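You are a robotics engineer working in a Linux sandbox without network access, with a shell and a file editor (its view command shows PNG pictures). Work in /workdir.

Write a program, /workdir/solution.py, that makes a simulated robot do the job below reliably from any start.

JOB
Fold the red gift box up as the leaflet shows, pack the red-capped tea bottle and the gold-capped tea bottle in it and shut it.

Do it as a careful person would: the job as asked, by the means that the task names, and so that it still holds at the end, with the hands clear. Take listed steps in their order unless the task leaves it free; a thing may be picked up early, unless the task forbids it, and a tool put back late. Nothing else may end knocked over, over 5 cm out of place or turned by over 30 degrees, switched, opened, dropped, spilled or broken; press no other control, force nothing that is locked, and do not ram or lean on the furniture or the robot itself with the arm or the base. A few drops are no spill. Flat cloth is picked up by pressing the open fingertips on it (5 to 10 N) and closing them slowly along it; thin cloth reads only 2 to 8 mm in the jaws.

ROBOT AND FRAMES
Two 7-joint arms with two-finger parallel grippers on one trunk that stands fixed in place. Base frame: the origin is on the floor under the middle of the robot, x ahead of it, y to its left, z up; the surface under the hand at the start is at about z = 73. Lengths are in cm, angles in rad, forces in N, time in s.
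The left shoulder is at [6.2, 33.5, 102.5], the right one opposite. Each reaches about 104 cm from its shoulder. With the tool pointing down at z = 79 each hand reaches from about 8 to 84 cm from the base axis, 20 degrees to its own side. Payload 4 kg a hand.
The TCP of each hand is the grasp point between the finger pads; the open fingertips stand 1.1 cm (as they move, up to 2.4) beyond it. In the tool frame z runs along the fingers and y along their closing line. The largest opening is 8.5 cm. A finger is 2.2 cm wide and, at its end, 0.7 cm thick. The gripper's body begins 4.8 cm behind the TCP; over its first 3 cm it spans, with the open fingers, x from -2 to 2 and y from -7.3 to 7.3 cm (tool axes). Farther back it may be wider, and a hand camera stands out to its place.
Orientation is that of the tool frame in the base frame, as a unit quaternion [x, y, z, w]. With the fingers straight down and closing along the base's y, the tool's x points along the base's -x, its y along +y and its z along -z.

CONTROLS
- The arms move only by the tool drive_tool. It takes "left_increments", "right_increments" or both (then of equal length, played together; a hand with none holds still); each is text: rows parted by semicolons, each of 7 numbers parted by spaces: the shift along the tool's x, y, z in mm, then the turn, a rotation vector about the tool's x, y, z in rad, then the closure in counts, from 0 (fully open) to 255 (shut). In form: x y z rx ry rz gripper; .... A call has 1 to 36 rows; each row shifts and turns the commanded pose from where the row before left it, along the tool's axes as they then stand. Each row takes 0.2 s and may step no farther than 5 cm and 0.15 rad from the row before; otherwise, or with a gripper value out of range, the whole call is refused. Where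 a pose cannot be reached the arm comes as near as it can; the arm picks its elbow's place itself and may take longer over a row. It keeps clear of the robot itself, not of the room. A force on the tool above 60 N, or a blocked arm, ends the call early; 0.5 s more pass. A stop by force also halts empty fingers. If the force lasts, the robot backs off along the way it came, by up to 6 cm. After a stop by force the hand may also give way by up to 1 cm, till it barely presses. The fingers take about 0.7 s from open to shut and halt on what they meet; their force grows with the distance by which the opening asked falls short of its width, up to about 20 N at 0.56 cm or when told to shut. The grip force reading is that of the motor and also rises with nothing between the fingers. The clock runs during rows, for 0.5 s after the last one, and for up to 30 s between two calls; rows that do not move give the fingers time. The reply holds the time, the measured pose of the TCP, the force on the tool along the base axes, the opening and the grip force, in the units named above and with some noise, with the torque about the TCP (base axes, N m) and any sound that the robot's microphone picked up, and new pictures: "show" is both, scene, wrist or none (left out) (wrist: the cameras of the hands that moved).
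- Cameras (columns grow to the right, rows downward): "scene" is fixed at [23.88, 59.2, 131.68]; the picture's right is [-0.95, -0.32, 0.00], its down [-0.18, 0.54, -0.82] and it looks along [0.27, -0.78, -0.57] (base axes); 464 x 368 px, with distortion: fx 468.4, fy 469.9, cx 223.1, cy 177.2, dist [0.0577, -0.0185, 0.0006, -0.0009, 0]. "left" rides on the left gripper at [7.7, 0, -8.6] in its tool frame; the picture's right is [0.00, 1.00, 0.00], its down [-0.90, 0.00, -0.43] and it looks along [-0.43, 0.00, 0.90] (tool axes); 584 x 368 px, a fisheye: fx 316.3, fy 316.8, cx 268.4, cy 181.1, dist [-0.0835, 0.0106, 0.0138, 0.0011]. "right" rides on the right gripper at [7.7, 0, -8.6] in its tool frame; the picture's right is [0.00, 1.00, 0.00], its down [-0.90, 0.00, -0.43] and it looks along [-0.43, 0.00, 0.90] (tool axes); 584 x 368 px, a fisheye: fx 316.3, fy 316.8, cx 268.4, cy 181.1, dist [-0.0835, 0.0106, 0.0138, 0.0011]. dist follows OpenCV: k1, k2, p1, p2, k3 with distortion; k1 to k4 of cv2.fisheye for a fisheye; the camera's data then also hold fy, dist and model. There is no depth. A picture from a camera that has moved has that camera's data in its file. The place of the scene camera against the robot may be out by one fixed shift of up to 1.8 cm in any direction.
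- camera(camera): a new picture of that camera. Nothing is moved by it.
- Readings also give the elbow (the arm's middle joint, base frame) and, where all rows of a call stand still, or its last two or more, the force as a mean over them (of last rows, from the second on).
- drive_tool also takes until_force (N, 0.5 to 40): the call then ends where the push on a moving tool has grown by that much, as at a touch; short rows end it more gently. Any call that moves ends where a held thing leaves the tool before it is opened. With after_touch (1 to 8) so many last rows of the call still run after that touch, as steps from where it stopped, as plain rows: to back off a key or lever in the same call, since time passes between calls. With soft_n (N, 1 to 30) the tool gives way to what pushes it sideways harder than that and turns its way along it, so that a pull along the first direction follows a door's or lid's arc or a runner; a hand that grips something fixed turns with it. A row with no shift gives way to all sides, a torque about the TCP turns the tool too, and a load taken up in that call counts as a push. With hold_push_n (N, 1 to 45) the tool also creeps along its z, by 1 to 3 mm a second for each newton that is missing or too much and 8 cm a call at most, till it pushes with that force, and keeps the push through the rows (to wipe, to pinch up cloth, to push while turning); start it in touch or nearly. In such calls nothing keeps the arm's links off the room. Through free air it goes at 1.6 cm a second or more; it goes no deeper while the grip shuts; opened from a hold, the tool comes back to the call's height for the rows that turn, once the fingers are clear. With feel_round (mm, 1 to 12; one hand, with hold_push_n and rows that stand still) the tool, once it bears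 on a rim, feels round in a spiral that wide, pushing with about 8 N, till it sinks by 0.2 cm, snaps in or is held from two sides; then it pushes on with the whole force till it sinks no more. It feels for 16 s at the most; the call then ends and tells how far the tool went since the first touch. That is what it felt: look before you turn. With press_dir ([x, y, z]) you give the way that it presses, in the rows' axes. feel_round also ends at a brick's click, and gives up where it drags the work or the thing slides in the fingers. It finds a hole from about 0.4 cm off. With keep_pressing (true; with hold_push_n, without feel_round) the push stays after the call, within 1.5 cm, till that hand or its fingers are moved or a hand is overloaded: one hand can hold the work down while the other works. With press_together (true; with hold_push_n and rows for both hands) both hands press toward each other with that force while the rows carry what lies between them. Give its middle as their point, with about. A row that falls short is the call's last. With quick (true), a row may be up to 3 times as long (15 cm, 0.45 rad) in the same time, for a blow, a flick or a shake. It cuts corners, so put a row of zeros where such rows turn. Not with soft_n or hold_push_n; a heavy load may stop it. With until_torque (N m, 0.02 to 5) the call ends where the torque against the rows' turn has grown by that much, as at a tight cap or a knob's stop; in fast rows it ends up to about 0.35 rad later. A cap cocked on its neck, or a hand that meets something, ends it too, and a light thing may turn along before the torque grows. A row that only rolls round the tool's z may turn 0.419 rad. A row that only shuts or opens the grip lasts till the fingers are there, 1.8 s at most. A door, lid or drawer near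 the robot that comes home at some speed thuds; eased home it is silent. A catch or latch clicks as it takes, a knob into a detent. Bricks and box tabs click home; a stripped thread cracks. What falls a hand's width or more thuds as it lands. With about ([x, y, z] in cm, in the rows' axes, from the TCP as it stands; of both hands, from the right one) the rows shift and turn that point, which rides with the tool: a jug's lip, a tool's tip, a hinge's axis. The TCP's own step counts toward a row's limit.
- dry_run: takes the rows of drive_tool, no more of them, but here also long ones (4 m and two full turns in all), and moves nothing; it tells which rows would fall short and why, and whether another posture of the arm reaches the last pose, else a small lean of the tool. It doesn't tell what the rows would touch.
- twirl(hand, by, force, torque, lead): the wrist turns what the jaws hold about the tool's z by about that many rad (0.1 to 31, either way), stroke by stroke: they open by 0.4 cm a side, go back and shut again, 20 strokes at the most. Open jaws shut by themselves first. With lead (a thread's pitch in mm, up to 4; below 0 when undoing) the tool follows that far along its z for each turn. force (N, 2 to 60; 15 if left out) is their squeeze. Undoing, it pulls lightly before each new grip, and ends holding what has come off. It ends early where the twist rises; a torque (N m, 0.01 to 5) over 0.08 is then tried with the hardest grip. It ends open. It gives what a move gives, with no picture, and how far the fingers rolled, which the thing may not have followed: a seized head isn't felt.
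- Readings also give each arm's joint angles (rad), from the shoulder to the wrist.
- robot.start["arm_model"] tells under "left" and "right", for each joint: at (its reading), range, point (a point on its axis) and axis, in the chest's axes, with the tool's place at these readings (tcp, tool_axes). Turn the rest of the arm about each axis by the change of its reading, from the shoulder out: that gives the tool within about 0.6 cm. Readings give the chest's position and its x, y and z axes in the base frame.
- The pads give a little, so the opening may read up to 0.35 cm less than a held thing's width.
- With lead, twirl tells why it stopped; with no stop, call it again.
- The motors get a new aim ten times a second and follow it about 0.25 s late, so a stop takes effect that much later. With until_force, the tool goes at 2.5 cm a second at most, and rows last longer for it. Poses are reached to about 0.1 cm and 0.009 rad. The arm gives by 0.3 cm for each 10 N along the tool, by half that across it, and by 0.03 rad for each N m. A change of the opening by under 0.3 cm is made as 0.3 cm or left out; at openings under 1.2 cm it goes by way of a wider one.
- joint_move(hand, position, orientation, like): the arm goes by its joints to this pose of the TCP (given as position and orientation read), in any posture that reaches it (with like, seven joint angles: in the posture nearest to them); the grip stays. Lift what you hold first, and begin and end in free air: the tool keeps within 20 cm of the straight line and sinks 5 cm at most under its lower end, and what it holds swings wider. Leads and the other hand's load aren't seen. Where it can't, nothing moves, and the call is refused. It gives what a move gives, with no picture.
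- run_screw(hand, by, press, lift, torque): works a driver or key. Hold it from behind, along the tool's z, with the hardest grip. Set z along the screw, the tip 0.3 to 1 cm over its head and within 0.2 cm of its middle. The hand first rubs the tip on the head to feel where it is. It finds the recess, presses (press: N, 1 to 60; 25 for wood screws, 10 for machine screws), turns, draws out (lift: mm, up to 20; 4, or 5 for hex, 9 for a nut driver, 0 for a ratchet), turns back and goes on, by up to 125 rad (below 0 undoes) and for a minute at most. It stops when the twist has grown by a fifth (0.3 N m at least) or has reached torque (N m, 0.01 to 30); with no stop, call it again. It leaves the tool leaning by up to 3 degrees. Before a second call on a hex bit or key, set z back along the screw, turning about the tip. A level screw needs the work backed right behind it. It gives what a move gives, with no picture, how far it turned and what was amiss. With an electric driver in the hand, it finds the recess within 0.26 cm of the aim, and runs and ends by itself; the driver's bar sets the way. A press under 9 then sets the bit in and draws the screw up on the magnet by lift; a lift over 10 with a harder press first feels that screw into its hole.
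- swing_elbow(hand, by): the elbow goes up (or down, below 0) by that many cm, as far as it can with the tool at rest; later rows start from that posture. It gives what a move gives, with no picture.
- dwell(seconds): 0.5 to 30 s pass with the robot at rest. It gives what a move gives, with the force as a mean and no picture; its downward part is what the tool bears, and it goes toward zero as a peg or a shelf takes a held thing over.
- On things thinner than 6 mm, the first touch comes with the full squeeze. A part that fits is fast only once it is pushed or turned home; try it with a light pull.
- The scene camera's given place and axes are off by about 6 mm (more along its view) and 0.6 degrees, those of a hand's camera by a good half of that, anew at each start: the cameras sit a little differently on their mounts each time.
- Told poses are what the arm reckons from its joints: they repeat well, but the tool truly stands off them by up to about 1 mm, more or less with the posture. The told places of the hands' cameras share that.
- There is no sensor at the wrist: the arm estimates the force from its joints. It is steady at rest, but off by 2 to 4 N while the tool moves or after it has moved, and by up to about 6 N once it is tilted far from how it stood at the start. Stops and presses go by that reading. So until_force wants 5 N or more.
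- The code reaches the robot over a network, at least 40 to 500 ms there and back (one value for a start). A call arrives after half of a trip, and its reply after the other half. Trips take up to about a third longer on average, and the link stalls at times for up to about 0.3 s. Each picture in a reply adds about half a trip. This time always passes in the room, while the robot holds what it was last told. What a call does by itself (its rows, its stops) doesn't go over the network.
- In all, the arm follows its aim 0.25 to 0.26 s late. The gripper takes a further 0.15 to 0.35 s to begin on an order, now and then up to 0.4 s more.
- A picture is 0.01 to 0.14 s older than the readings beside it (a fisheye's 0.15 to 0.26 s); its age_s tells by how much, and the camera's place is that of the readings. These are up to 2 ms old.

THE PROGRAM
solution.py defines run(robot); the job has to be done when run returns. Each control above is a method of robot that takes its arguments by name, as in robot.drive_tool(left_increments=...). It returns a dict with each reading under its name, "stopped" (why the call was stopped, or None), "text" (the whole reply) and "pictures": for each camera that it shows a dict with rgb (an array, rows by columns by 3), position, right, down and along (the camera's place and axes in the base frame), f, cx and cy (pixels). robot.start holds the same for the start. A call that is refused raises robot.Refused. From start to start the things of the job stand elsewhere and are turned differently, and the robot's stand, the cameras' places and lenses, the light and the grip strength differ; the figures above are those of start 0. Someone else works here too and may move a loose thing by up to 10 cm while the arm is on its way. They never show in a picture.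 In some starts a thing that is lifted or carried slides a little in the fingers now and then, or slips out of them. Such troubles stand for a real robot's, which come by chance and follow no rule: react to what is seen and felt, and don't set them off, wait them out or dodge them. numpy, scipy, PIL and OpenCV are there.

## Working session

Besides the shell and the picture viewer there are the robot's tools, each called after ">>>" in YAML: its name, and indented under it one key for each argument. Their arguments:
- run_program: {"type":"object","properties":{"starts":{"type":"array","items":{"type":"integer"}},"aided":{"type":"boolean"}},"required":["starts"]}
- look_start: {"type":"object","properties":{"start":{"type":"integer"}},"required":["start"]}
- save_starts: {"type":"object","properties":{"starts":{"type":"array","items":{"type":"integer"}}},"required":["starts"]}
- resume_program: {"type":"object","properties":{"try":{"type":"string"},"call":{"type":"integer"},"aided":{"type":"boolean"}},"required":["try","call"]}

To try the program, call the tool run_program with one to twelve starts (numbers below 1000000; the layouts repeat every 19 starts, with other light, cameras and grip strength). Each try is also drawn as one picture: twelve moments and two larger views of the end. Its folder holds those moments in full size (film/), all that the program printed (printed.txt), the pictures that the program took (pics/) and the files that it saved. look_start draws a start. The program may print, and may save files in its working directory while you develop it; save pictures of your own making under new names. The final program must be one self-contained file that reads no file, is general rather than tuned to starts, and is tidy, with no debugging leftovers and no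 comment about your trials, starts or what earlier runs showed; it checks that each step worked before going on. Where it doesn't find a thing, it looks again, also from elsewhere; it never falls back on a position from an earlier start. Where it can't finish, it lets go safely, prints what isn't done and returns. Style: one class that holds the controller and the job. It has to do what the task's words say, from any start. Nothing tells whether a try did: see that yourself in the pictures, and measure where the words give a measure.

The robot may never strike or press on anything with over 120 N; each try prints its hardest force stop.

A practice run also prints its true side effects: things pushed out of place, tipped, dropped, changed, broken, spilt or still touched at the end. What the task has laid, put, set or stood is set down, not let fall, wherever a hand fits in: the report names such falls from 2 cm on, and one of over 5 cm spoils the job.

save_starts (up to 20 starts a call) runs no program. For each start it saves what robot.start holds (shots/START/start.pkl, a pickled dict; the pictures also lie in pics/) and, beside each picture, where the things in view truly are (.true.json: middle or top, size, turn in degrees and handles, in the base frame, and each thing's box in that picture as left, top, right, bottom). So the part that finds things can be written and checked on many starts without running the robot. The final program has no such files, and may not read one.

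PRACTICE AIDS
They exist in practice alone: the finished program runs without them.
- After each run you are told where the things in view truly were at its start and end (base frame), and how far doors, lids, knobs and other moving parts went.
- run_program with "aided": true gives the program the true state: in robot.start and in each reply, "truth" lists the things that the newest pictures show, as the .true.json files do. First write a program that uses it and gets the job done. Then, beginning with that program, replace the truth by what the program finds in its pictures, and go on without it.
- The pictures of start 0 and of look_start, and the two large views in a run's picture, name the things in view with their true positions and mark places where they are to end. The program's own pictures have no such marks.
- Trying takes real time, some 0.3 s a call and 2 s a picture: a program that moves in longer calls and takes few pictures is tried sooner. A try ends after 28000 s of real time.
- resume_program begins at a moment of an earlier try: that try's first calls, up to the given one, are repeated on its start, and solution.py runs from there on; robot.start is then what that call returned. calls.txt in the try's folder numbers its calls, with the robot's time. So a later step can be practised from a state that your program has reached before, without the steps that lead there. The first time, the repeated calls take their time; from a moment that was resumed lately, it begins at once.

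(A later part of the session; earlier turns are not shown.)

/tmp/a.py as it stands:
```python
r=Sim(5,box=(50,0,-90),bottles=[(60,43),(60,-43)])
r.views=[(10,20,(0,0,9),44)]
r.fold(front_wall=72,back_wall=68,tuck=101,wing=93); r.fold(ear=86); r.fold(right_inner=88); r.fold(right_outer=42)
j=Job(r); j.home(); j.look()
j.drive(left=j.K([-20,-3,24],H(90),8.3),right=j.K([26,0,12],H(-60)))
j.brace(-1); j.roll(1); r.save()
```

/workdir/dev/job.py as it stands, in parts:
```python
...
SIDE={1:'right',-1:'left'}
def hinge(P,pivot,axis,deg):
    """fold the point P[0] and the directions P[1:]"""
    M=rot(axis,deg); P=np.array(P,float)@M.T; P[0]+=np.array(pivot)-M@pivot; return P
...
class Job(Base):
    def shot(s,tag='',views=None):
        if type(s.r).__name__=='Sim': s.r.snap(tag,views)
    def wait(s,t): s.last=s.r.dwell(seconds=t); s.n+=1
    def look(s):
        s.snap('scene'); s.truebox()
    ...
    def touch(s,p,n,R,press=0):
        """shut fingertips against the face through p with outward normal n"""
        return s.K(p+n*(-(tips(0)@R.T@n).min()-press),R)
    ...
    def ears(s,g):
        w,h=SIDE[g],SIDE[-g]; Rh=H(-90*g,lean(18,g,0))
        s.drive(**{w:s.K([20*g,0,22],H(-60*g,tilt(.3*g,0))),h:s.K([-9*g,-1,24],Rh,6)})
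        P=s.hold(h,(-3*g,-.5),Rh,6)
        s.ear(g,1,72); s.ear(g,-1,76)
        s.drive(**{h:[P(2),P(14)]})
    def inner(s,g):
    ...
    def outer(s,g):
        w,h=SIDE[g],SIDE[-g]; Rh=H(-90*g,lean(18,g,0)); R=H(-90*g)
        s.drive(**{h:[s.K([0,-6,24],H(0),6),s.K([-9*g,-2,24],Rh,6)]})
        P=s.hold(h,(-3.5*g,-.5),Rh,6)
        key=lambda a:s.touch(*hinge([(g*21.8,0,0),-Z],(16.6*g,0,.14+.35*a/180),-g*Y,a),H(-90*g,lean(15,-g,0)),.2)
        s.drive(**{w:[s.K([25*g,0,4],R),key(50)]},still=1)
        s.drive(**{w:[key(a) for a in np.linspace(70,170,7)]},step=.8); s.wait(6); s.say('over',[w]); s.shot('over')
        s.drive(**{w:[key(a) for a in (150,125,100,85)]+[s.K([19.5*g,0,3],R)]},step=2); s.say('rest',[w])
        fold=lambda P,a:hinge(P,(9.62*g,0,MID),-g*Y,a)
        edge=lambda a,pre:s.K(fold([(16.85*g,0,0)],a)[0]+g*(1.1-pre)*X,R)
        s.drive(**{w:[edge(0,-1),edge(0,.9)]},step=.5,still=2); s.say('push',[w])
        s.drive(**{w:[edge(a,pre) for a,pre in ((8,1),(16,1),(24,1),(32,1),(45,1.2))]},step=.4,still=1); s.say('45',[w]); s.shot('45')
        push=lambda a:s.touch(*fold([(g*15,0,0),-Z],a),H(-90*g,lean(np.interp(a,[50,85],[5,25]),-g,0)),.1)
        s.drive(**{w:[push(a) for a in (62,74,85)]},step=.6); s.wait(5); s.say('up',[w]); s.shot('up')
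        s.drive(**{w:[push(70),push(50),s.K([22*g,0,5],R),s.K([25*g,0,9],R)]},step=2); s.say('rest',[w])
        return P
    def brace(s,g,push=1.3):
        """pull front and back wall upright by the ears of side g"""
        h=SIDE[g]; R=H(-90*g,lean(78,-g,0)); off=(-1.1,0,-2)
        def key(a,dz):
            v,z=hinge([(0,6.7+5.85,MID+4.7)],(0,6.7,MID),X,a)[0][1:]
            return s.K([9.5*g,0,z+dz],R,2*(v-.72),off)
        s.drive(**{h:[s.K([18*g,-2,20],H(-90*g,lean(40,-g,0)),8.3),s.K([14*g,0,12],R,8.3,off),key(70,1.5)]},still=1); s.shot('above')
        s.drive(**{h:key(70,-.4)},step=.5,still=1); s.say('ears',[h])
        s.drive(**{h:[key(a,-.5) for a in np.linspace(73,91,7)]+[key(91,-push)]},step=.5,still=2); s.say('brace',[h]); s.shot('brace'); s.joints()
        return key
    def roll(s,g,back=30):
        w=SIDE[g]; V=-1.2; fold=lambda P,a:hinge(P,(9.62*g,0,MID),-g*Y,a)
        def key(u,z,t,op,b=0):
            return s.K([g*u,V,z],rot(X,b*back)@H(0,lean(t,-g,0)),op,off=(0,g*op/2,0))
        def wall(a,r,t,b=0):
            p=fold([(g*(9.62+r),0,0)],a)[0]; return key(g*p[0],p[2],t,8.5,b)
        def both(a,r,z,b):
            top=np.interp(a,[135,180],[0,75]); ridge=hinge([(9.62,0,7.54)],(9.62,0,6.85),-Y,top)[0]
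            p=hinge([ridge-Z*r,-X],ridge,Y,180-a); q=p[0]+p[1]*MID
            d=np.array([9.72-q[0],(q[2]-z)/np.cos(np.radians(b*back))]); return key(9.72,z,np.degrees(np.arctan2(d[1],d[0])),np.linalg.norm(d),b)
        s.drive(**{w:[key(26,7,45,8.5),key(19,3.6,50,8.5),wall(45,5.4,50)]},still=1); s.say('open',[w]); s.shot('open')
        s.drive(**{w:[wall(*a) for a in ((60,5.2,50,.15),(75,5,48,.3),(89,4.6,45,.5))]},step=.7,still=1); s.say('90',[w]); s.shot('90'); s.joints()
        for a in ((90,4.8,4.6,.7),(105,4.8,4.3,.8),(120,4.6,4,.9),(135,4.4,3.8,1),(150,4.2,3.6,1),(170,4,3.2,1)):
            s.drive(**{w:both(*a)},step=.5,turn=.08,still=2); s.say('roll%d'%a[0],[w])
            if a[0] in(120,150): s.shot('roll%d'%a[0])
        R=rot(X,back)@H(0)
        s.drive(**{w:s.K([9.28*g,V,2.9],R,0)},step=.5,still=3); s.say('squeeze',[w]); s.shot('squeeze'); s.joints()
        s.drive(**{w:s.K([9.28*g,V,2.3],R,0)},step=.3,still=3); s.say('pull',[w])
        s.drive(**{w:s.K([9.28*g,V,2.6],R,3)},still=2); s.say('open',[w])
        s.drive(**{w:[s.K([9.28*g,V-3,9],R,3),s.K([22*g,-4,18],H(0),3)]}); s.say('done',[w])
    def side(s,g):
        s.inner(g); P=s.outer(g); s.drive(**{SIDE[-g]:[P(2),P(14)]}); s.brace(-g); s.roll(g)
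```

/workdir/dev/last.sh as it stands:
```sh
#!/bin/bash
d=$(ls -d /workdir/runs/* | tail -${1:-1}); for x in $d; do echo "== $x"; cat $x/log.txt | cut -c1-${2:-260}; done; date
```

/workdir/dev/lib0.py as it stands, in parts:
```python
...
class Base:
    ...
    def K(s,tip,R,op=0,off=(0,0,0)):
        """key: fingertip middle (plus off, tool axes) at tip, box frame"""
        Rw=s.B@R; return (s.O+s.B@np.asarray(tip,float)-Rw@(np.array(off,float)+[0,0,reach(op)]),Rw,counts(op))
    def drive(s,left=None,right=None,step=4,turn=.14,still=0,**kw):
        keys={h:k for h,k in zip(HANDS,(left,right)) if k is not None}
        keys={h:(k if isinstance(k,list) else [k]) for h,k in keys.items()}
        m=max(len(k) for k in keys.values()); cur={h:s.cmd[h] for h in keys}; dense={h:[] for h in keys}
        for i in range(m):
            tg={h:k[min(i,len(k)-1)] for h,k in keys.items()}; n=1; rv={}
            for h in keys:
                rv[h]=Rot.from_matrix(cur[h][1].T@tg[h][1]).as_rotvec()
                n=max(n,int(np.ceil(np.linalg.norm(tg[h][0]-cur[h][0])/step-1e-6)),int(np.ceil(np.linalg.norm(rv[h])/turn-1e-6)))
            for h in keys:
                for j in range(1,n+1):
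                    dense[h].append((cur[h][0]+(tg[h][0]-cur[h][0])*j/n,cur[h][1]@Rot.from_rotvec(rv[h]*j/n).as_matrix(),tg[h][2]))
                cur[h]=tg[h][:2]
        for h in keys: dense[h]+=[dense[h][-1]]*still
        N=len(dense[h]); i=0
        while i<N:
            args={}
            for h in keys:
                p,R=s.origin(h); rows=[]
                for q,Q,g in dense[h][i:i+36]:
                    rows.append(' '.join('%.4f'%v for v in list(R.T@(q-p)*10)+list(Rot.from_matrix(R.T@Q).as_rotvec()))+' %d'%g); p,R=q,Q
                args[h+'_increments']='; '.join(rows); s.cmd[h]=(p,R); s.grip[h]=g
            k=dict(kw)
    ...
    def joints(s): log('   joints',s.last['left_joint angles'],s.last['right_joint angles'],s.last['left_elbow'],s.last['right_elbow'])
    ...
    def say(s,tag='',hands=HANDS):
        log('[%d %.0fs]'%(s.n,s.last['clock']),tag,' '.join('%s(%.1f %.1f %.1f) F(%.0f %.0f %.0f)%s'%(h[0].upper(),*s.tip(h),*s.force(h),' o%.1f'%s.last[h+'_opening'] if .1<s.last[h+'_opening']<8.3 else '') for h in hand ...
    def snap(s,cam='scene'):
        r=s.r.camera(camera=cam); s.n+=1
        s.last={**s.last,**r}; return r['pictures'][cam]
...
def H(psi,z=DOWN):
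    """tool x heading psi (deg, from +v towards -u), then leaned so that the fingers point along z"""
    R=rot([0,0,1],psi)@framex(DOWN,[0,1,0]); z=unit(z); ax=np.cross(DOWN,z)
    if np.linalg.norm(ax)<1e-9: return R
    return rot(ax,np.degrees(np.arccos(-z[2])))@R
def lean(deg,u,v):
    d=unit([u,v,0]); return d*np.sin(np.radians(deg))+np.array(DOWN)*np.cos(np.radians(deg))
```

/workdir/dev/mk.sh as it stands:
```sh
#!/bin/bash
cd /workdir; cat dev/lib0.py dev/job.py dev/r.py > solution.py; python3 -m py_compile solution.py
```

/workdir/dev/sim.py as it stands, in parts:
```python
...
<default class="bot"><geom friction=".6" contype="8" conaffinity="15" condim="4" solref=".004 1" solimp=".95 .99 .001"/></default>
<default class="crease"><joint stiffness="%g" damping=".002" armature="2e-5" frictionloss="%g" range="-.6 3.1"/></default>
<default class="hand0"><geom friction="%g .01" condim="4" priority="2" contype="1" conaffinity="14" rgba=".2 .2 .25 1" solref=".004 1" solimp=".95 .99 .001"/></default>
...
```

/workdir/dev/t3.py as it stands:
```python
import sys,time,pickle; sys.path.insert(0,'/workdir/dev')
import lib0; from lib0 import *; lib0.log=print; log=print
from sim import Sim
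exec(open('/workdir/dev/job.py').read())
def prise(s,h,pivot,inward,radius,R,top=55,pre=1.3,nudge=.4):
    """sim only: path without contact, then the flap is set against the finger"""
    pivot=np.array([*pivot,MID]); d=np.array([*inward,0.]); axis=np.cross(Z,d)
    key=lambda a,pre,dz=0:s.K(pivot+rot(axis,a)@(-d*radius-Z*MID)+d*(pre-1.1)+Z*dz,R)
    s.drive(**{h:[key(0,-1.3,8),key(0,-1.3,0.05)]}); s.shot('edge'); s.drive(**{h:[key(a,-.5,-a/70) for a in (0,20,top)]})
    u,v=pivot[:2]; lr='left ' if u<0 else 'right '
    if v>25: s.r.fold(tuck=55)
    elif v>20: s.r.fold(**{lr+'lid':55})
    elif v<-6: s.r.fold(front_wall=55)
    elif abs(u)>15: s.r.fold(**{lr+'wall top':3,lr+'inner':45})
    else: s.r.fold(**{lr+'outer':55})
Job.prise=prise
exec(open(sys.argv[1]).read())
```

View /workdir/pics/s.png

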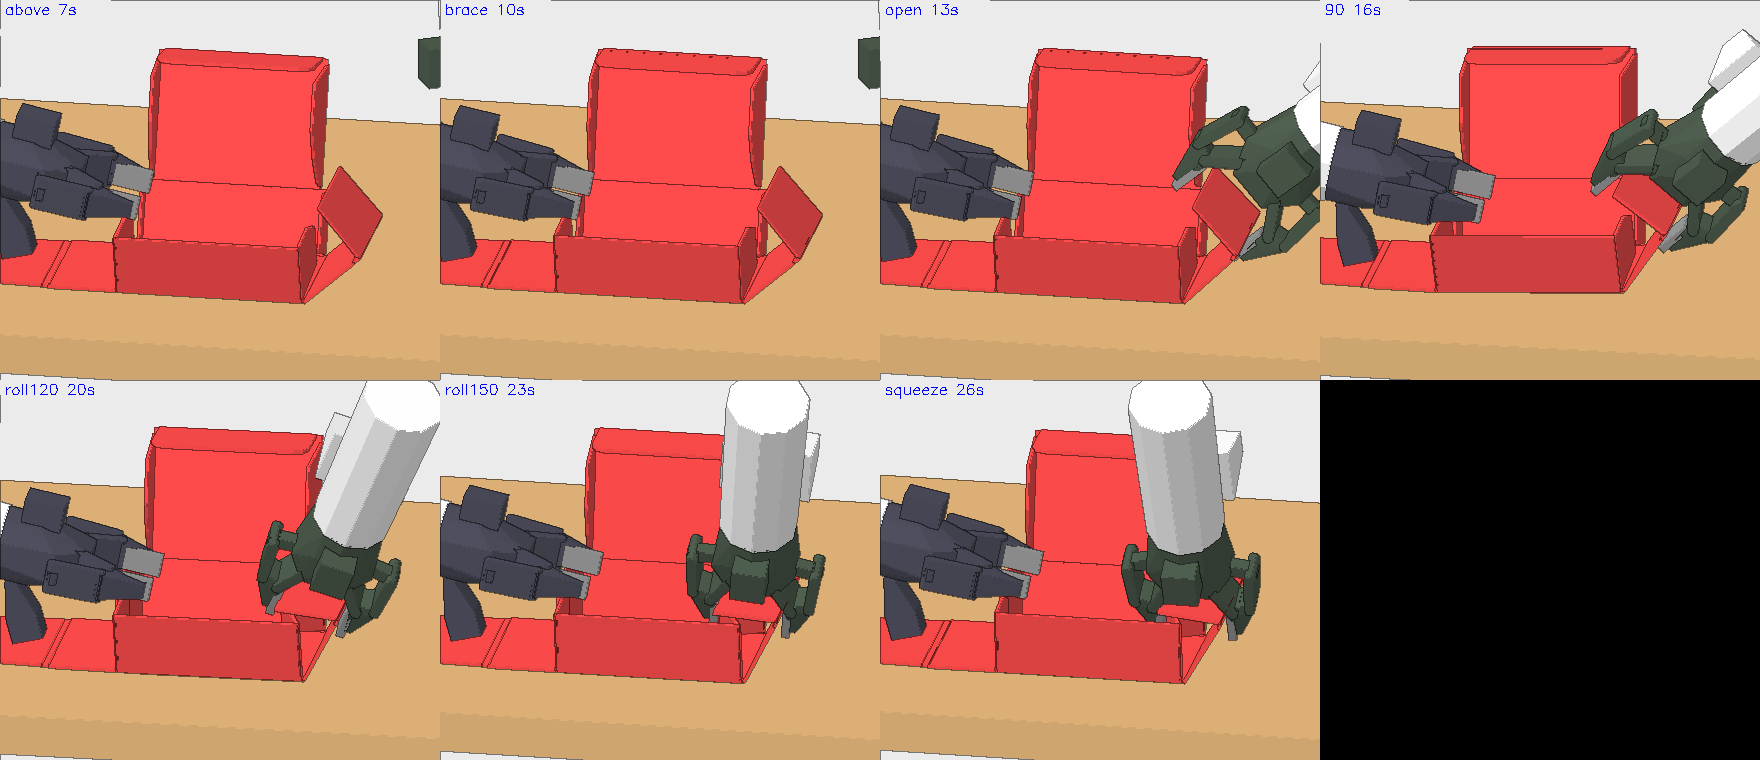

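```bash
cd /workdir; python3 - <<'E'
s=open('/workdir/dev/job.py').read()
s=s.replace("R=H(-90*g,lean(78,-g,0)); off","R=H(90*g,lean(78,-g,0)); off").replace("s.K([18*g,-2,20],H(-90*g,lean(40,-g,0)),8.3)","s.K([18*g,-2,20],H(90*g,lean(40,-g,0)),8.3)")
open('/workdir/dev/job.py','w').write(s)
E
sed -i 's/j.K(\[-20,-3,24\],H(90),8.3)/j.K([-20,-3,24],H(-90),8.3)/' /tmp/a.py; python3 dev/t3.py /tmp/a.py
```

```text
[1 1s] home L(45.0 30.0 30.9) F(0 0 0) | @50.0,-0.0,-90 Lbear=86 Lfear=86 Lwing=93 Rbear=86 Rfear=86 Rin=88 Rout=42 Rwing=93 bwall=68 fwall=72 tuck=101
[2 1s] home R(45.0 -30.0 30.9) F(0 0 0) | 
   joints [-0.3, 0.24, -0.48, 1.6, 0.11, 1.33, -0.19] [-0.3, 0.24, -0.48, 1.6, 0.11, 1.33, -0.19] [15, 37, 143] [15, -37, 143]
[6 9s] ears L(-7.3 -0.0 7.9) F(0 -1 14) o7.1 | @50.0,0.0,-90
[7 12s] brace L(-7.4 -0.2 6.7) F(-0 -9 49) o1.8 | @50.1,0.0,-90 Lfear=85 Rbear=87 Rfear=89 bwall=91 fwall=93
   joints [-0.82, 1.72, -1.14, 1.73, 0.01, 0.59, 1.97] [0.01, 0.53, -0.22, 1.76, 0.14, 0.86, -1.33] [34, 64, 97] [27, -33, 139]
[8 15s] open R(10.8 -1.2 7.1) F(0 0 -0) | @50.2,-0.0,-90 Lbear=89 Rout=45
   ! touch: Rb_link>right inner wall 6
[9 18s] 90 R(7.5 -2.0 7.9) F(15 1 2) | @50.2,0.1,-90 t3 Lbear=92 Lout=3.2 Rbear=89 Rin=56 Rout=72 Rtop=-6.6 Rwing=97
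   joints [-0.82, 1.72, -1.14, 1.73, 0.01, 0.59, 1.97] [-0.53, 1.06, -0.96, 2.12, 0.05, -0.02, 0.08] [34, 64, 97] [37, -52, 124]
   ! touch: Rb_link>right inner wall 15
[10 19s] roll90 R(8.2 -1.9 6.6) F(20 2 2) o7.7 | @50.2,0.2,-91 t4 Lbear=95 Lout=4.1 Rin=88 Rout=58 Rwing=100 lid=-0.5
   ! touch: Rb_link>right inner wall 17
[11 21s] roll105 R(8.0 -1.8 5.9) F(15 2 4) o7.3 | @50.2,0.3,-91 t4 Lbear=97 Rin=95 Rtop=-2.2 Rwing=132 bwall=89 lid=-3.4
   ! touch: Rb_link>right inner wall 19
[12 22s] roll120 R(8.1 -1.7 5.2) F(8 3 3) o6.9 | @50.1,0.3,-91 t3 Lbear=98 Lout=2.8 Rin=101 Rout=62 Rtop=0.5 Rwing=148 bwall=87
   ! touch: Rb_link>right inner wall 17
[13 24s] roll135 R(8.2 -1.6 4.6) F(0 3 -1) o6.7 | Lbear=99 Rin=108 Rout=63 Rtop=3.2 Rwing=98 lid=-0.7
   ! touch: Ra_link>right wall top 19, Rb_link>right inner wall 3
[14 25s] roll150 R(8.5 -1.6 4.3) F(1 1 -0) o6.7 | @50.1,0.3,-92 t2 Lbear=101 Rbear=88 Rin=112 Rout=64 lid=-0.2
   ! touch: Ra_link>right wall top 15, Rb_link>right inner wall 4
[15 26s] roll170 R(9.0 -1.5 3.8) F(-1 1 0) o6.6 | @50.1,0.3,-92 t1 Lout=1.3 Rin=113 Rwing=96
   ! touch: Ra_link>right wall top 5, Rb_link>right inner wall 11
[16 28s] squeeze R(9.2 -1.5 3.5) F(-2 1 3) o6.5 | @50.2,0.3,-91 Lbear=102 Lfear=84 Lout=0.3 Rbear=91 Rtop=3.7
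   joints [-0.82, 1.72, -1.14, 1.73, 0.01, 0.59, 1.97] [0.89, 0.69, 0.22, 2.18, -1.07, -0.24, 0.35] [34, 64, 97] [23, -12, 135]
   ! touch: Rb_link>right inner wall 18, Ra_link>right wall top 4, Ra_link>right inner wall 1
[17 29s] pull R(9.3 -1.6 3.4) F(-1 1 16) o6.6 | Rbear=89 Rwing=95
   ! touch: Ra_link>right wall top 5, Ra_link>right inner wall 2, Rb_link>right inner wall 20
[18 31s] open R(9.2 -1.5 3.4) F(-1 0 10) o6.6 | Lbear=104
   ! touch: Ra_link>right wall top 3, Ra_link>right inner wall 0, Rb_link>right inner wall 18
[19 32s] done R(22.0 -4.0 18.0) F(0 0 0) o3.0 | @49.1,-2.4,-97 t24 Lbear=82 Lfear=73 Lout=24 Ltop=0.5 Rbear=88 Rfear=85 Rin=88 Rout=42 Rtop=0.0 bwall=83 fwall=86
```

View /workdir/pics/s.png

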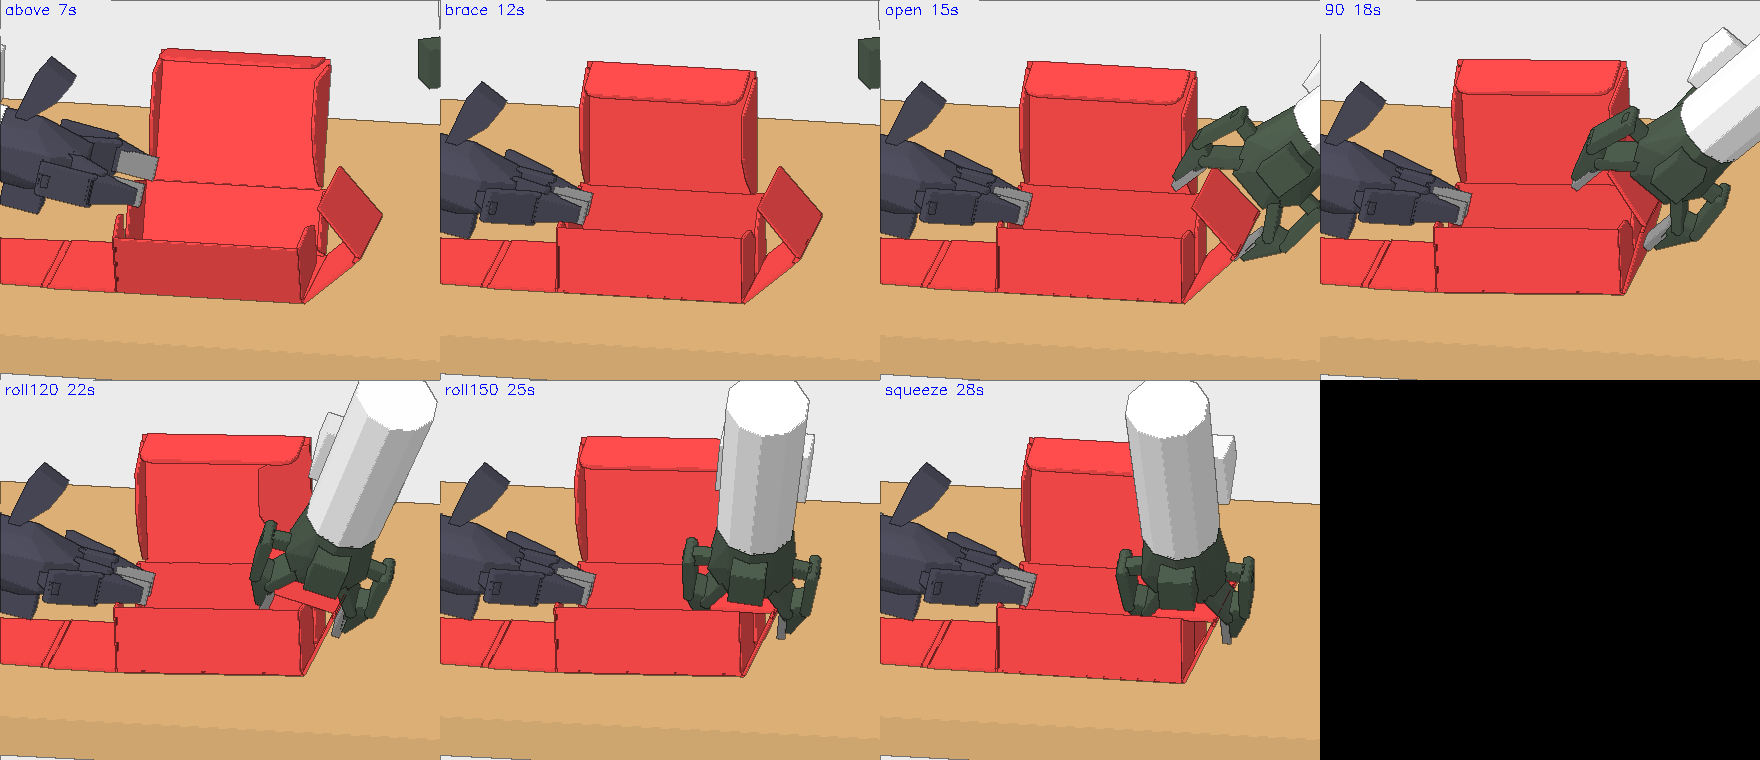

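```bash
cd /workdir; python3 - <<'E'
s=open('/workdir/dev/job.py').read()
s=s.replace("    def roll(s,g,back=30):",'''    def flip(s,h,top=95):
        """fold the lid back"""
        def key(a,off=0):
            p,n=hinge([(0,6.56,12.8),-Y],(0,6.7,6.85),-X,a)
            return s.touch(p,n,H(0,lean(np.interp(a,[0,top],[62,15]),0,1)),.1-off)
        s.drive(**{h:[s.K([8,-10,20],H(0,lean(40,0,1))),key(0,8),key(0,1.5)]},still=1); s.shot('lid')
        for lo,hi in ((0,25),(25,55),(55,top)):
            s.drive(**{h:[key(a) for a in np.linspace(lo,hi,4)]},step=.8,until_force=18); s.say('flip%d'%hi,[h]); s.shot('flip')
            if s.last['stopped']: break
        s.wait(6); s.say('over',[h])
        s.drive(**{h:[key(a) for a in np.linspace(hi,30,5)]+[key(30,6),s.K([14,-6,20],H(0,lean(30,0,1)))]},step=2); s.say('rest',[h]); s.shot('rest')
    def roll(s,g,back=30):''')
open('/workdir/dev/job.py','w').write(s)
s=open('/workdir/dev/sim.py').read()
s=s.replace('range="-.6 3.1"','range="-2 3.1"')
open('/workdir/dev/sim.py','w').write(s)
E
sed -i 's/j.brace(-1); j.roll(1)/j.brace(-1); j.flip("right"); j.roll(1)/' /tmp/a.py; python3 dev/t3.py /tmp/a.py
```

```text
[1 1s] home L(45.0 30.0 30.9) F(0 0 0) | @50.0,-0.0,-90 Lbear=86 Lfear=86 Lwing=93 Rbear=86 Rfear=86 Rin=88 Rout=42 Rwing=93 bwall=68 fwall=72 tuck=101
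[2 1s] home R(45.0 -30.0 30.9) F(0 0 0) | 
   joints [-0.3, 0.24, -0.48, 1.6, 0.11, 1.33, -0.19] [-0.3, 0.24, -0.48, 1.6, 0.11, 1.33, -0.19] [15, 37, 143] [15, -37, 143]
[6 9s] ears L(-7.3 -0.0 7.9) F(0 -1 14) o7.1 | @50.0,0.0,-90
[7 12s] brace L(-7.4 -0.2 6.7) F(-0 -9 49) o1.8 | @50.1,0.0,-90 Lfear=85 Rbear=87 Rfear=89 bwall=91 fwall=93
   joints [-0.82, 1.72, -1.14, 1.73, 0.01, 0.59, 1.97] [0.01, 0.53, -0.22, 1.76, 0.14, 0.86, -1.33] [34, 64, 97] [27, -33, 139]
[9 18s] flip25 R(0.0 8.8 12.5) F(0 -3 3) | @50.2,-0.0,-90 Lbear=91 bwall=88 lid=-18
[10 20s] flip55 R(0.0 11.5 10.5) F(0 -2 5) | @50.3,-0.0,-90 Lbear=92 Lfear=84 bwall=86 lid=-45
[11 22s] flip95 R(0.0 12.7 7.0) F(0 2 6) | Lbear=94 lid=-88
[12 28s] over R(0.0 12.7 6.9) F(0 2 5) | Lbear=98 Rbear=86 bwall=84
[13 33s] rest R(14.0 -6.0 20.0) F(0 0 0) | @50.3,0.0,-90 Lbear=101 Lfear=83 lid=-50
[14 36s] open R(10.8 -1.2 7.1) F(0 0 -0) | Rout=45 bwall=86
[15 39s] 90 R(7.0 -2.0 7.7) F(4 0 0) | @50.4,0.1,-90 Lbear=102 Rbear=89 Rout=86 lid=-49
   joints [-0.82, 1.72, -1.14, 1.73, 0.01, 0.59, 1.97] [-0.54, 1.06, -0.96, 2.12, -0.23, -0.01, 0.37] [34, 64, 97] [37, -52, 123]
[16 40s] roll90 R(7.4 -1.8 6.2) F(3 0 1) o6.0 | Rfear=90 Rin=95 Rout=87 Rtop=1.3
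[17 42s] roll105 R(7.3 -1.7 5.5) F(1 -0 2) o5.4 | Rin=106 Rout=89 Rtop=3.7
[18 43s] roll120 R(7.6 -1.6 4.8) F(-1 -0 2) o4.5 | Lbear=103 Lfear=82 Rin=119 Rtop=5.5
[19 44s] roll135 R(8.0 -1.4 4.3) F(-2 -0 3) o3.5 | Rin=132 Rout=90 Rtop=7.4
[20 46s] roll150 R(8.3 -1.3 3.9) F(-3 -0 3) o2.8 | Lfear=81 Rin=141 Rtop=8.7
[21 47s] roll170 R(8.7 -1.2 3.4) F(-7 -0 3) o1.8 | Rin=145 Rout=91 Rtop=19
[22 49s] squeeze R(9.4 -1.2 2.9) F(-5 -0 -1) o0.7 | @50.4,-0.0,-90 Lfear=78 Lout=0.6 Rbear=90 Rin=146 Rtop=32 bwall=88
   joints [-0.82, 1.72, -1.14, 1.73, 0.01, 0.59, 1.97] [0.59, 0.7, -0.19, 2.17, -1.28, -0.48, 0.63] [34, 64, 97] [29, -18, 135]
[23 50s] pull R(9.4 -1.2 2.3) F(11 -0 2) o0.7 | Lfear=77 Rin=143 Rtop=36 bwall=89 lid=-48
[24 51s] open R(9.2 -1.2 2.6) F(-3 0 1) o3.1 | Rin=137 Rtop=27
[25 53s] done R(22.0 -4.0 18.0) F(0 0 0) o3.0 | Lfear=77 Rbear=89 Rin=97 Rout=83 Rtop=17
```

View /workdir/pics/s.png

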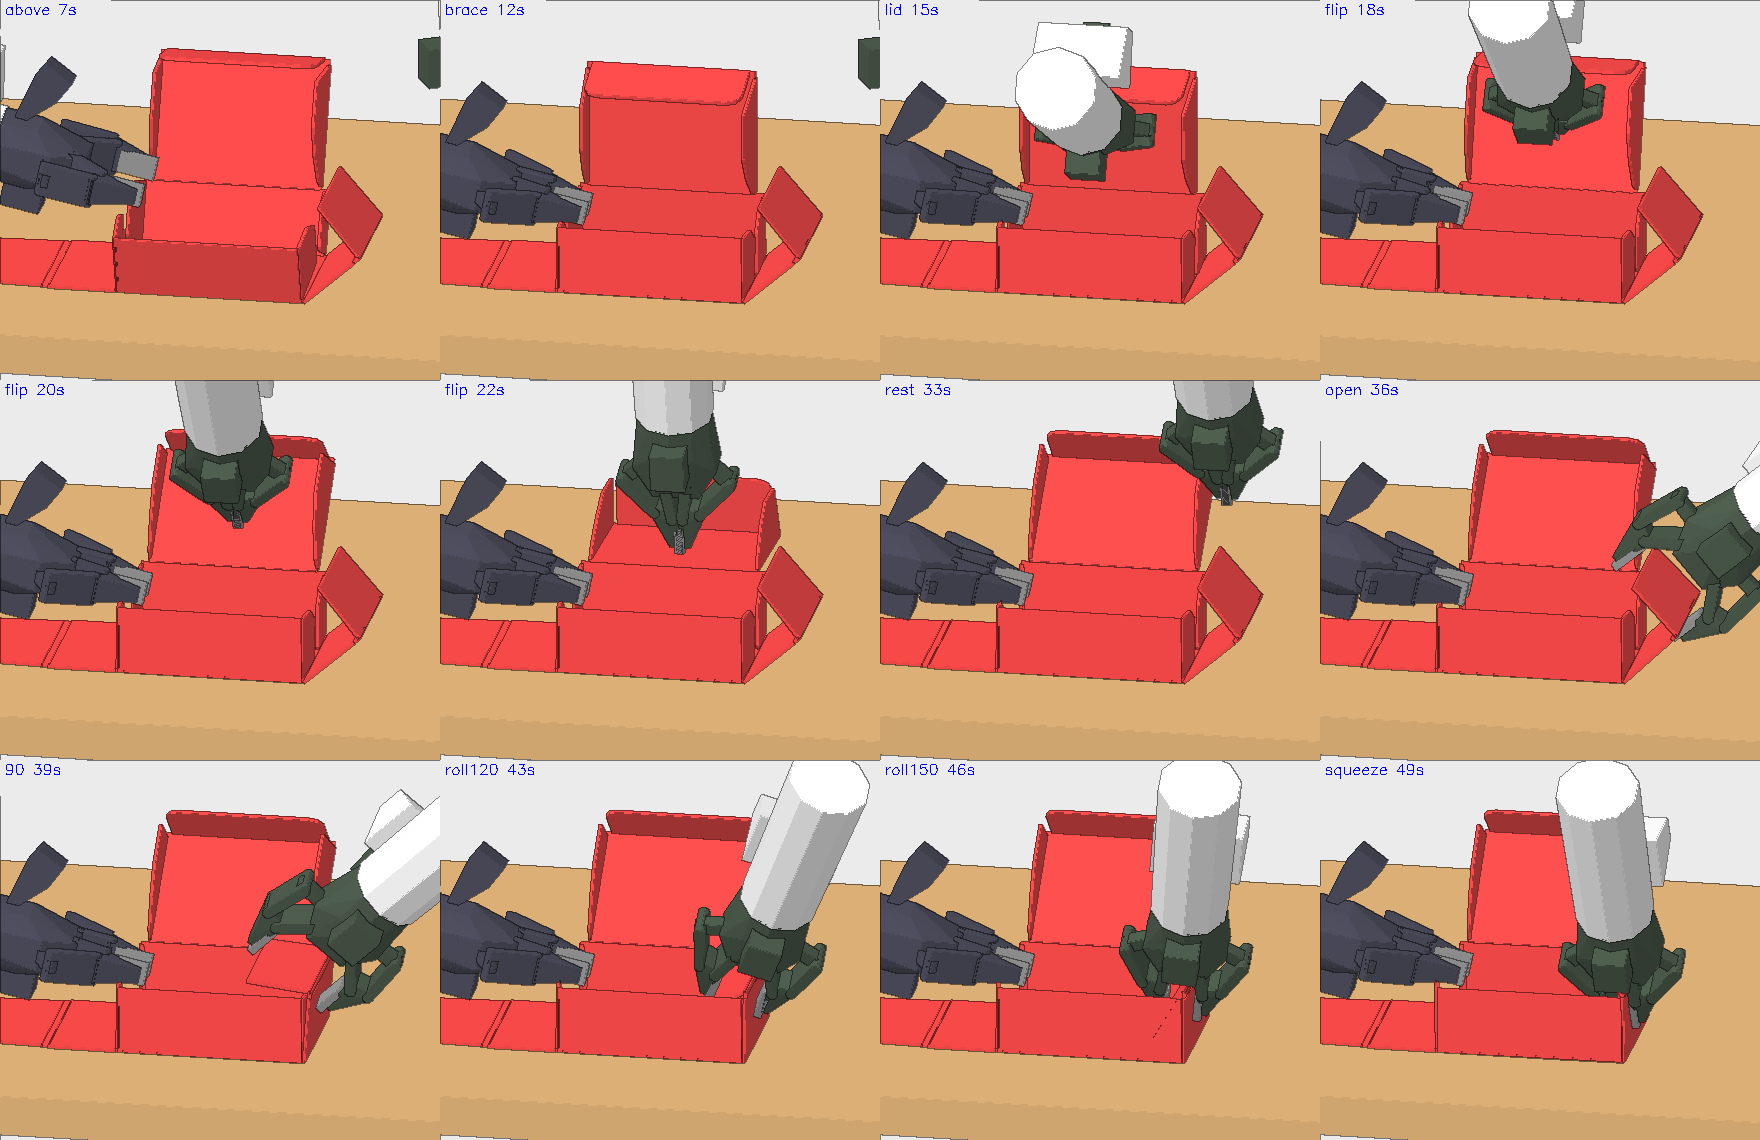

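```bash
cd /workdir; cat > dev/r.py <<'E'
def run(robot):
    j=Job(robot); j.look(); j.ears(-1); j.look(); j.say('ears')
    j.drive(right=j.K([16,-3,24],H(0))); j.brace(-1); j.snap('scene'); j.flip('right'); j.look(); j.say('end')
E
dev/mk.sh
```

```text
(no output)
```

>>> resume_program:
  try: "025_start5"
  call: 126
  aided: true

```text
start 5: the program ran to its end; ended at 419 s after 29 calls; force stops 0; side effects: gift box left front ear is still touched; gift box left back ear is still touched; picture: runs/026_start5/film.png
truly, at the start (base frame, cm): red gift box middle [44.6, -0.3, 73.1], turned -62.0 degrees; red-capped tea bottle middle [37.5, 29.9, 80.3], turned -120.0 degrees; red gift box inside top [45.0, -0.1, 73.3], turned -62.0 degrees; gold-capped tea bottle middle [44.8, -33.6, 80.3], turned 114.0 degrees; gold bottle cap middle [44.8, -33.6, 87.2], turned 114.0 degrees; red bottle cap middle [37.5, 29.9, 87.2], turned -120.0 degrees; red gift box right inner wall middle [54.2, -18.2, 73.1], turned to 0.0 degrees (shut 90.0, open 0.0); red gift box right wall top middle [52.5, -15.0, 73.1], turned to 0.0 degrees (shut 90.0, open 0.0); red gift box left back ear middle [47.5, 15.2, 73.1], turned to 0.0 degrees (shut 90.0, open 0.0); red gift box left lid wing middle [57.0, 18.9, 73.1], turned to 0.0 degrees (shut 90.0, open 0.0); red gift box right outer wall middle [50.8, -11.8, 73.1], turned to 0.0 degrees (shut 90.0, open 0.0); red gift box right front ear middle [41.7, -15.9, 73.1], turned to -0.0 degrees (shut 90.0, open 0.0); red gift box back wall middle [53.5, 4.4, 73.1], turned to -0.0 degrees (shut 90.0, open 0.0); red gift box lid middle [62.2, 9.1, 73.1], turned to -0.0 degrees (shut 90.0, open 0.0); red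 gift box left outer wall middle [38.4, 11.1, 73.1], turned to 0.0 degrees (shut 90.0, open 0.0); red gift box left wall top middle [36.7, 14.4, 73.1], turned to 0.0 degrees (shut 90.0, open 0.0)
truly, at the end (base frame, cm): red gift box middle [50.2, -0.2, 73.1], turned -90.0 degrees; red-capped tea bottle middle [60.1, 43.1, 80.3], turned -120.0 degrees; red gift box inside top [50.6, -0.2, 73.3], turned -90.0 degrees; gold-capped tea bottle middle [59.9, -43.1, 80.3], turned 114.0 degrees; red gift box left front ear middle [46.6, 9.3, 76.3], turned to 86.2 degrees (shut 90.0, open 0.0); red gift box left back ear middle [53.8, 9.2, 76.4], turned to 87.0 degrees (shut 90.0, open 0.0); red gift box left outer wall middle [50.1, 12.8, 73.2], turned to 0.1 degrees (shut 90.0, open 0.0); red gift box left wall top middle [50.1, 16.5, 73.2], turned to 0.0 degrees (shut 90.0, open 0.0); red gift box front wall middle [43.6, -0.2, 76.5], turned to 92.0 degrees (shut 90.0, open 0.0); red gift box back wall middle [56.9, -0.2, 76.5], turned to 89.3 degrees (shut 90.0, open 0.0); red gift box left inner wall middle [50.1, 20.1, 73.2], turned to -0.0 degrees (shut 90.0, open 0.0); red gift box left lid wing middle [61.3, 8.2, 85.5], turned to 92.8 degrees (shut 90.0, open 0.0); red gift box lid middle [62.5, -0.2, 83.3], turned to -57.8 degrees (shut 90.0, open 0.0); red gift box right back ear middle [53.9, -9.5, 76.4], turned to 90.0 degrees (shut 90.0, open 0.0); red gift box right front ear middle [46.6, -9.6, 76.3], turned to 89.1 degrees (shut 90.0, open 0.0); red gift box tuck flap middle [66.0, -0.2, 88.9], turned to 101.2 degrees (shut 90.0, open 0.0)
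truly, parts that move: red gift box right inner wall turns from 90 (shut) to 0 (open) degrees: 0 at the start, 0 to 0 on the way, 0 at the end; red gift box right wall top turns from 90 (shut) to 0 (open) degrees: 0 at the start, 0 to 0.8 on the way, 0.7 at the end; red gift box left back ear turns from 90 (shut) to 0 (open) degrees: 0 at the start, -0.5 to 148.8 on the way, 87 at the end; red gift box left lid wing turns from 90 (shut) to 0 (open) degrees: 0 at the start, 0 to 92.9 on the way, 92.8 at the end; red gift box right outer wall turns from 90 (shut) to 0 (open) degrees: 0 at the start, 0 to 0.3 on the way, 0.3 at the end; red gift box right front ear turns from 90 (shut) to 0 (open) degrees: -0 at the start, -0 to 152.1 on the way, 89.1 at the end; red gift box back wall turns from 90 (shut) to 0 (open) degrees: -0 at the start, -0 to 89.3 on the way, 89.3 at the end; red gift box lid turns from 90 (shut) to 0 (open) degrees: -0 at the start, -93.2 to -0 on the way, -57.8 at the end
```

```bash
/workdir/dev/last.sh
```

```text
== /workdir/runs/026_start5
[4 342s] hold R(3.0 -0.5 0.5) F(5 -3 27) o6.3 | @50.1,-0.2,-90 Lbear=-0.5 Rbear=90 Rfear=89 Rtop=0.8 Rwing=94 bwall=66 fwall=69
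[6 348s] 90 L(-10.4 2.7 3.8) F(0 -2 2) | Lbear=90 Lwing=93 bwall=74
[8 358s] over L(-5.4 4.6 3.3) F(0 -2 2) | Lbear=148 bwall=66
[9 360s] rest L(-15.2 3.7 12.5) F(2 -2 1) | Lbear=87
[11 368s] 90 L(-10.3 -2.7 3.6) F(-2 -4 2) | Lfear=91 fwall=84
[13 377s] over L(-5.3 -4.4 3.1) F(1 -2 1) | Lfear=150 fwall=71
[14 380s] rest L(-15.2 -3.7 12.3) F(-0 -3 0) | Lfear=88
[17 382s] ears L(-15.2 -3.6 12.3) F(-0 -2 1) R(3.0 -0.5 14.6) F(1 0 1) o6.0 | tuck=101
[20 393s] ears L(-7.3 -0.1 7.8) F(1 -2 9) o7.1 | Lbear=88 bwall=67
[21 396s] brace L(-7.3 -0.0 6.3) F(0 -3 22) o2.1 | Lfear=87 bwall=89 fwall=92
   joints [-0.803, 1.663, -1.094, 1.738, -0.14, 0.588, 2.087] [-0.349, 0.731, -1.34, 1.552, 0.714, 1.429, -1.031] [34.49, 63.79, 99.19] [31.59, -43.39, 134.19]
[24 402s] flip25 R(-0.1 8.7 12.4) F(2 -3 1) | lid=-21
[25 405s] flip55 R(-0.1 11.5 10.4) F(1 -1 4) | lid=-53
[26 407s] flip95 R(-0.1 12.7 6.9) F(0 0 5) | lid=-93
[27 414s] over R(-0.1 12.7 6.9) F(0 1 4) | @50.2,-0.2,-90
[28 418s] rest R(14.0 -6.1 19.9) F(2 0 2) | lid=-58
[29 418s] end L(-7.3 -0.1 6.4) F(-0 -3 23) o2.1 R(14.0 -6.2 19.9) F(2 0 2) | 
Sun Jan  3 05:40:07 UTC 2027
```

```bash
cd /workdir; python3 - <<'E'
s=open('/workdir/dev/job.py').read()
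s=s.replace("s.inner(g); P=s.outer(g); s.drive(**{SIDE[-g]:[P(2),P(14)]}); s.brace(-g); s.roll(g)","s.inner(g); P=s.outer(g); s.drive(**{SIDE[-g]:[P(2),P(14)],SIDE[g]:s.K([20*g,-6,20],H(0))}); s.brace(-g); s.flip(SIDE[g]); s.roll(g)")
s=s.replace("for a in (62,74,85)]","for a in (62,72,80)]")
s=s.replace("s.drive(**{w:[key(26,7,45,8.5),","s.drive(**{w:[key(26,16,30,8.5),key(26,7,45,8.5),")
s=s.replace("s.drive(**{w:both(*a)},step=.5,turn=.08,still=2); s.say('roll%d'%a[0],[w])","s.drive(**{w:both(*a)},step=.5,turn=.08,still=2,until_force=30); s.say('roll%d'%a[0],[w])")
s=s.replace("""s.say('squeeze',[w]); s.shot('squeeze'); s.joints()
""","""s.say('squeeze',[w]); s.shot('squeeze'); s.joints(); s.snap('scene')
""")
open('/workdir/dev/job.py','w').write(s)
E
cat > dev/r.py <<'E'
def run(robot):
    j=Job(robot); j.look(); j.side(1); j.look(); j.say('end')
E
dev/mk.sh; sed -n 141,145p runs/026_start5/calls.txt
```

```text
141 380.8 s drive_tool
142 382.5 s drive_tool
143 382.6 s camera
144 385.6 s drive_tool
145 391.8 s drive_tool
```

>>> resume_program:
  try: "026_start5"
  call: 142
  aided: true

```text
start 5: the program crashed; ended at 388 s after 2 calls; force stops 0; side effects: none; picture: runs/027_start5/film.png
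truly, at the start (base frame, cm): red gift box middle [44.6, -0.3, 73.1], turned -62.0 degrees; red-capped tea bottle middle [37.5, 29.9, 80.3], turned -120.0 degrees; red gift box inside top [45.0, -0.1, 73.3], turned -62.0 degrees; gold-capped tea bottle middle [44.8, -33.6, 80.3], turned 114.0 degrees; gold bottle cap middle [44.8, -33.6, 87.2], turned 114.0 degrees; red bottle cap middle [37.5, 29.9, 87.2], turned -120.0 degrees; red gift box right inner wall middle [54.2, -18.2, 73.1], turned to 0.0 degrees (shut 90.0, open 0.0); red gift box right wall top middle [52.5, -15.0, 73.1], turned to 0.0 degrees (shut 90.0, open 0.0); red gift box left back ear middle [47.5, 15.2, 73.1], turned to 0.0 degrees (shut 90.0, open 0.0); red gift box left lid wing middle [57.0, 18.9, 73.1], turned to 0.0 degrees (shut 90.0, open 0.0); red gift box right outer wall middle [50.8, -11.8, 73.1], turned to 0.0 degrees (shut 90.0, open 0.0); red gift box right front ear middle [41.7, -15.9, 73.1], turned to -0.0 degrees (shut 90.0, open 0.0); red gift box back wall middle [53.5, 4.4, 73.1], turned to -0.0 degrees (shut 90.0, open 0.0); red gift box lid middle [62.2, 9.1, 73.1], turned to -0.0 degrees (shut 90.0, open 0.0); red gift box left outer wall middle [38.4, 11.1, 73.1], turned to 0.0 degrees (shut 90.0, open 0.0); red gift box left wall top middle [36.7, 14.4, 73.1], turned to 0.0 degrees (shut 90.0, open 0.0)
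truly, at the end (base frame, cm): red gift box middle [50.1, -0.2, 73.1], turned -90.0 degrees; red-capped tea bottle middle [60.1, 43.1, 80.3], turned -120.0 degrees; red gift box inside top [50.5, -0.2, 73.3], turned -90.0 degrees; gold-capped tea bottle middle [59.9, -43.1, 80.3], turned 114.0 degrees; red gift box right inner wall middle [50.0, -20.5, 73.3], turned to -0.0 degrees (shut 90.0, open 0.0); red gift box tuck flap middle [61.8, -0.2, 91.9], turned to 101.2 degrees (shut 90.0, open 0.0); red gift box right lid wing middle [59.8, -8.6, 86.4], turned to 94.0 degrees (shut 90.0, open 0.0); red gift box right wall top middle [50.0, -16.9, 73.2], turned to 0.7 degrees (shut 90.0, open 0.0); red gift box left lid wing middle [59.9, 8.1, 86.4], turned to 92.8 degrees (shut 90.0, open 0.0); red gift box right front ear middle [45.1, -9.5, 77.2], turned to 89.1 degrees (shut 90.0, open 0.0); red gift box right back ear middle [55.3, -9.5, 77.3], turned to 90.0 degrees (shut 90.0, open 0.0); red gift box left front ear middle [45.1, 9.2, 77.2], turned to 87.9 degrees (shut 90.0, open 0.0); gold bottle cap middle [59.9, -43.1, 87.2], turned 114.0 degrees; red gift box right outer wall middle [50.0, -13.2, 73.2], turned to 0.3 degrees (shut 90.0, open 0.0); red gift box front wall middle [42.2, -0.2, 76.3], turned to 69.9 degrees (shut 90.0, open 0.0); red gift box lid middle [62.1, -0.2, 85.3], turned to -0.1 degrees (shut 90.0, open 0.0)
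truly, parts that move: red gift box right inner wall turns from 90 (shut) to 0 (open) degrees: 0 at the start, 0 to 0 on the way, -0 at the end; red gift box right wall top turns from 90 (shut) to 0 (open) degrees: 0 at the start, 0 to 0.8 on the way, 0.7 at the end; red gift box left back ear turns from 90 (shut) to 0 (open) degrees: 0 at the start, -0.5 to 148.8 on the way, 86.6 at the end; red gift box left lid wing turns from 90 (shut) to 0 (open) degrees: 0 at the start, 0 to 92.9 on the way, 92.8 at the end; red gift box right outer wall turns from 90 (shut) to 0 (open) degrees: 0 at the start, 0 to 0.3 on the way, 0.3 at the end; red gift box right front ear turns from 90 (shut) to 0 (open) degrees: -0 at the start, -0 to 89.1 on the way, 89.1 at the end; red gift box back wall turns from 90 (shut) to 0 (open) degrees: -0 at the start, -0 to 73.8 on the way, 66.3 at the end; red gift box lid turns from 90 (shut) to 0 (open) degrees: -0 at the start, -0.1 to -0 on the way, -0.1 at the end
Traceback (most recent call last):
  File "solution.py", line 307, in run
    j=Job(robot); j.look(); j.side(1); j.look(); j.say('end')
                            ~~~~~~^^^
  File "solution.py", line 305, in side
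    s.inner(g); P=s.outer(g); s.drive(**{SIDE[-g]:[P(2),P(14)],SIDE[g]:s.K([20*g,-6,20],H(0))}); s.brace(-g); s.flip(SIDE[g]); s.roll(g)
    ~~~~~~~^^^
  File "solution.py", line 240, in inner
    s.drive(**{w:s.K([27*g,0,16],R),h:[s.K([-2*g,-6,24],H(0),7),s.K([10*g,-2,16],Rh,7)]})
    ~~~~~~~^^^^^^^^^^^^^^^^^^^^^^^^^^^^^^^^^^^^^^^^^^^^^^^^^^^^^^^^^^^^^^^^^^^^^^^^^^^^^^
  File "solution.py", line 66, in drive
    if 'out of reach' in s.last['text']: s.say('ABORT'); s.joints(); raise SystemError('reach')
                                                                     ^^^^^^^^^^^^^^^^^^^^^^^^^^
SystemError: reach
```

```bash
/workdir/dev/last.sh
```

```text
== /workdir/runs/027_start5
   ! right hand out of reach, approached as far as the arm can: row 21 (row 21: joint 6, 7 at its end (1 is at the shoulder); short by 0.6 cm and 0.07 rad)
[2 388s] ABORT L(-3.2 -5.8 23.0) F(-0 -0 0) o7.0 R(24.3 -0.4 15.9) F(1 2 2) | @50.1,-0.2,-90 Lbear=87 Lfear=88 Lwing=93 Rbear=90 Rfear=89 Rtop=0.7 Rwing=94 bwall=66 fwall=70 tuck=101
   joints [0.504, 0.476, -0.194, 1.477, 0.042, 1.182, -0.799] [-0.421, 1.47, -2.056, 1.637, 1.361, 2.049, 3.058] [23.1, 24.21, 139.91] [43.6, -51.42, 107.29]
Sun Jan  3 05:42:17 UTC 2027
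```

```bash
cd /workdir; python3 - <<'E'
s=open('/workdir/dev/lib0.py').read()
a=s.index("            tg={h:k[min(i,len(k)-1)]"); b=s.index("        for h in keys: dense[h]+=")
s=s[:a]+'''            tg={h:k[min(i,len(k)-1)] for h,k in keys.items()}; n=1
            for h in keys:
                fine=[between(h,cur[h][1],tg[h][1],t) for t in np.linspace(0,1,9)]
                swing=8*max(Rot.from_matrix(a.T@b).magnitude() for a,b in zip(fine,fine[1:]))
                n=max(n,int(np.ceil(np.linalg.norm(tg[h][0]-cur[h][0])/step-1e-6)),int(np.ceil(swing/turn-1e-6)))
            for h in keys:
                for j in range(1,n+1):
                    dense[h].append((cur[h][0]+(tg[h][0]-cur[h][0])*j/n,between(h,cur[h][1],tg[h][1],j/n),tg[h][2]))
                cur[h]=tg[h][:2]
'''+s[b:]
s+='''def between(h,A,B,t):
    """orientation part of the way from A to B; the camera never swings through the wrist's stop"""
    mid=-60 if h=='right' else -120
    def heading(R):
        x=H(0,R[:,2]).T@R[:,0]; return mid+(np.degrees(np.arctan2(-x[1],x[0]))-mid+180)%360-180
    return H((1-t)*heading(A)+t*heading(B),(1-t)*A[:,2]+t*B[:,2])
'''
open('/workdir/dev/lib0.py','w').write(s)
E
python3 - <<'E'
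import sys; sys.path.insert(0,'/workdir/dev')
from lib0 import *
for psi in (-200,-90,0,60,100):
    R=H(psi,lean(50,1,.3)); print(psi,np.abs(between('right',R,H(0),0)-R).max(),np.abs(between('left',H(-90),R,1)-R).max())
print(between('right',H(0),H(-180),.5)[:,0],between('left',H(0),H(-180),.5)[:,0])
E
dev/mk.sh
```

```text
-200 3.3306690738754696e-16 3.3306690738754696e-16
-90 3.3306690738754696e-16 3.3306690738754696e-16
0 3.3306690738754696e-16 3.3306690738754696e-16
60 3.3306690738754696e-16 3.3306690738754696e-16
100 3.3306690738754696e-16 3.3306690738754696e-16
[1. 0. 0.] [1. 0. 0.]
```

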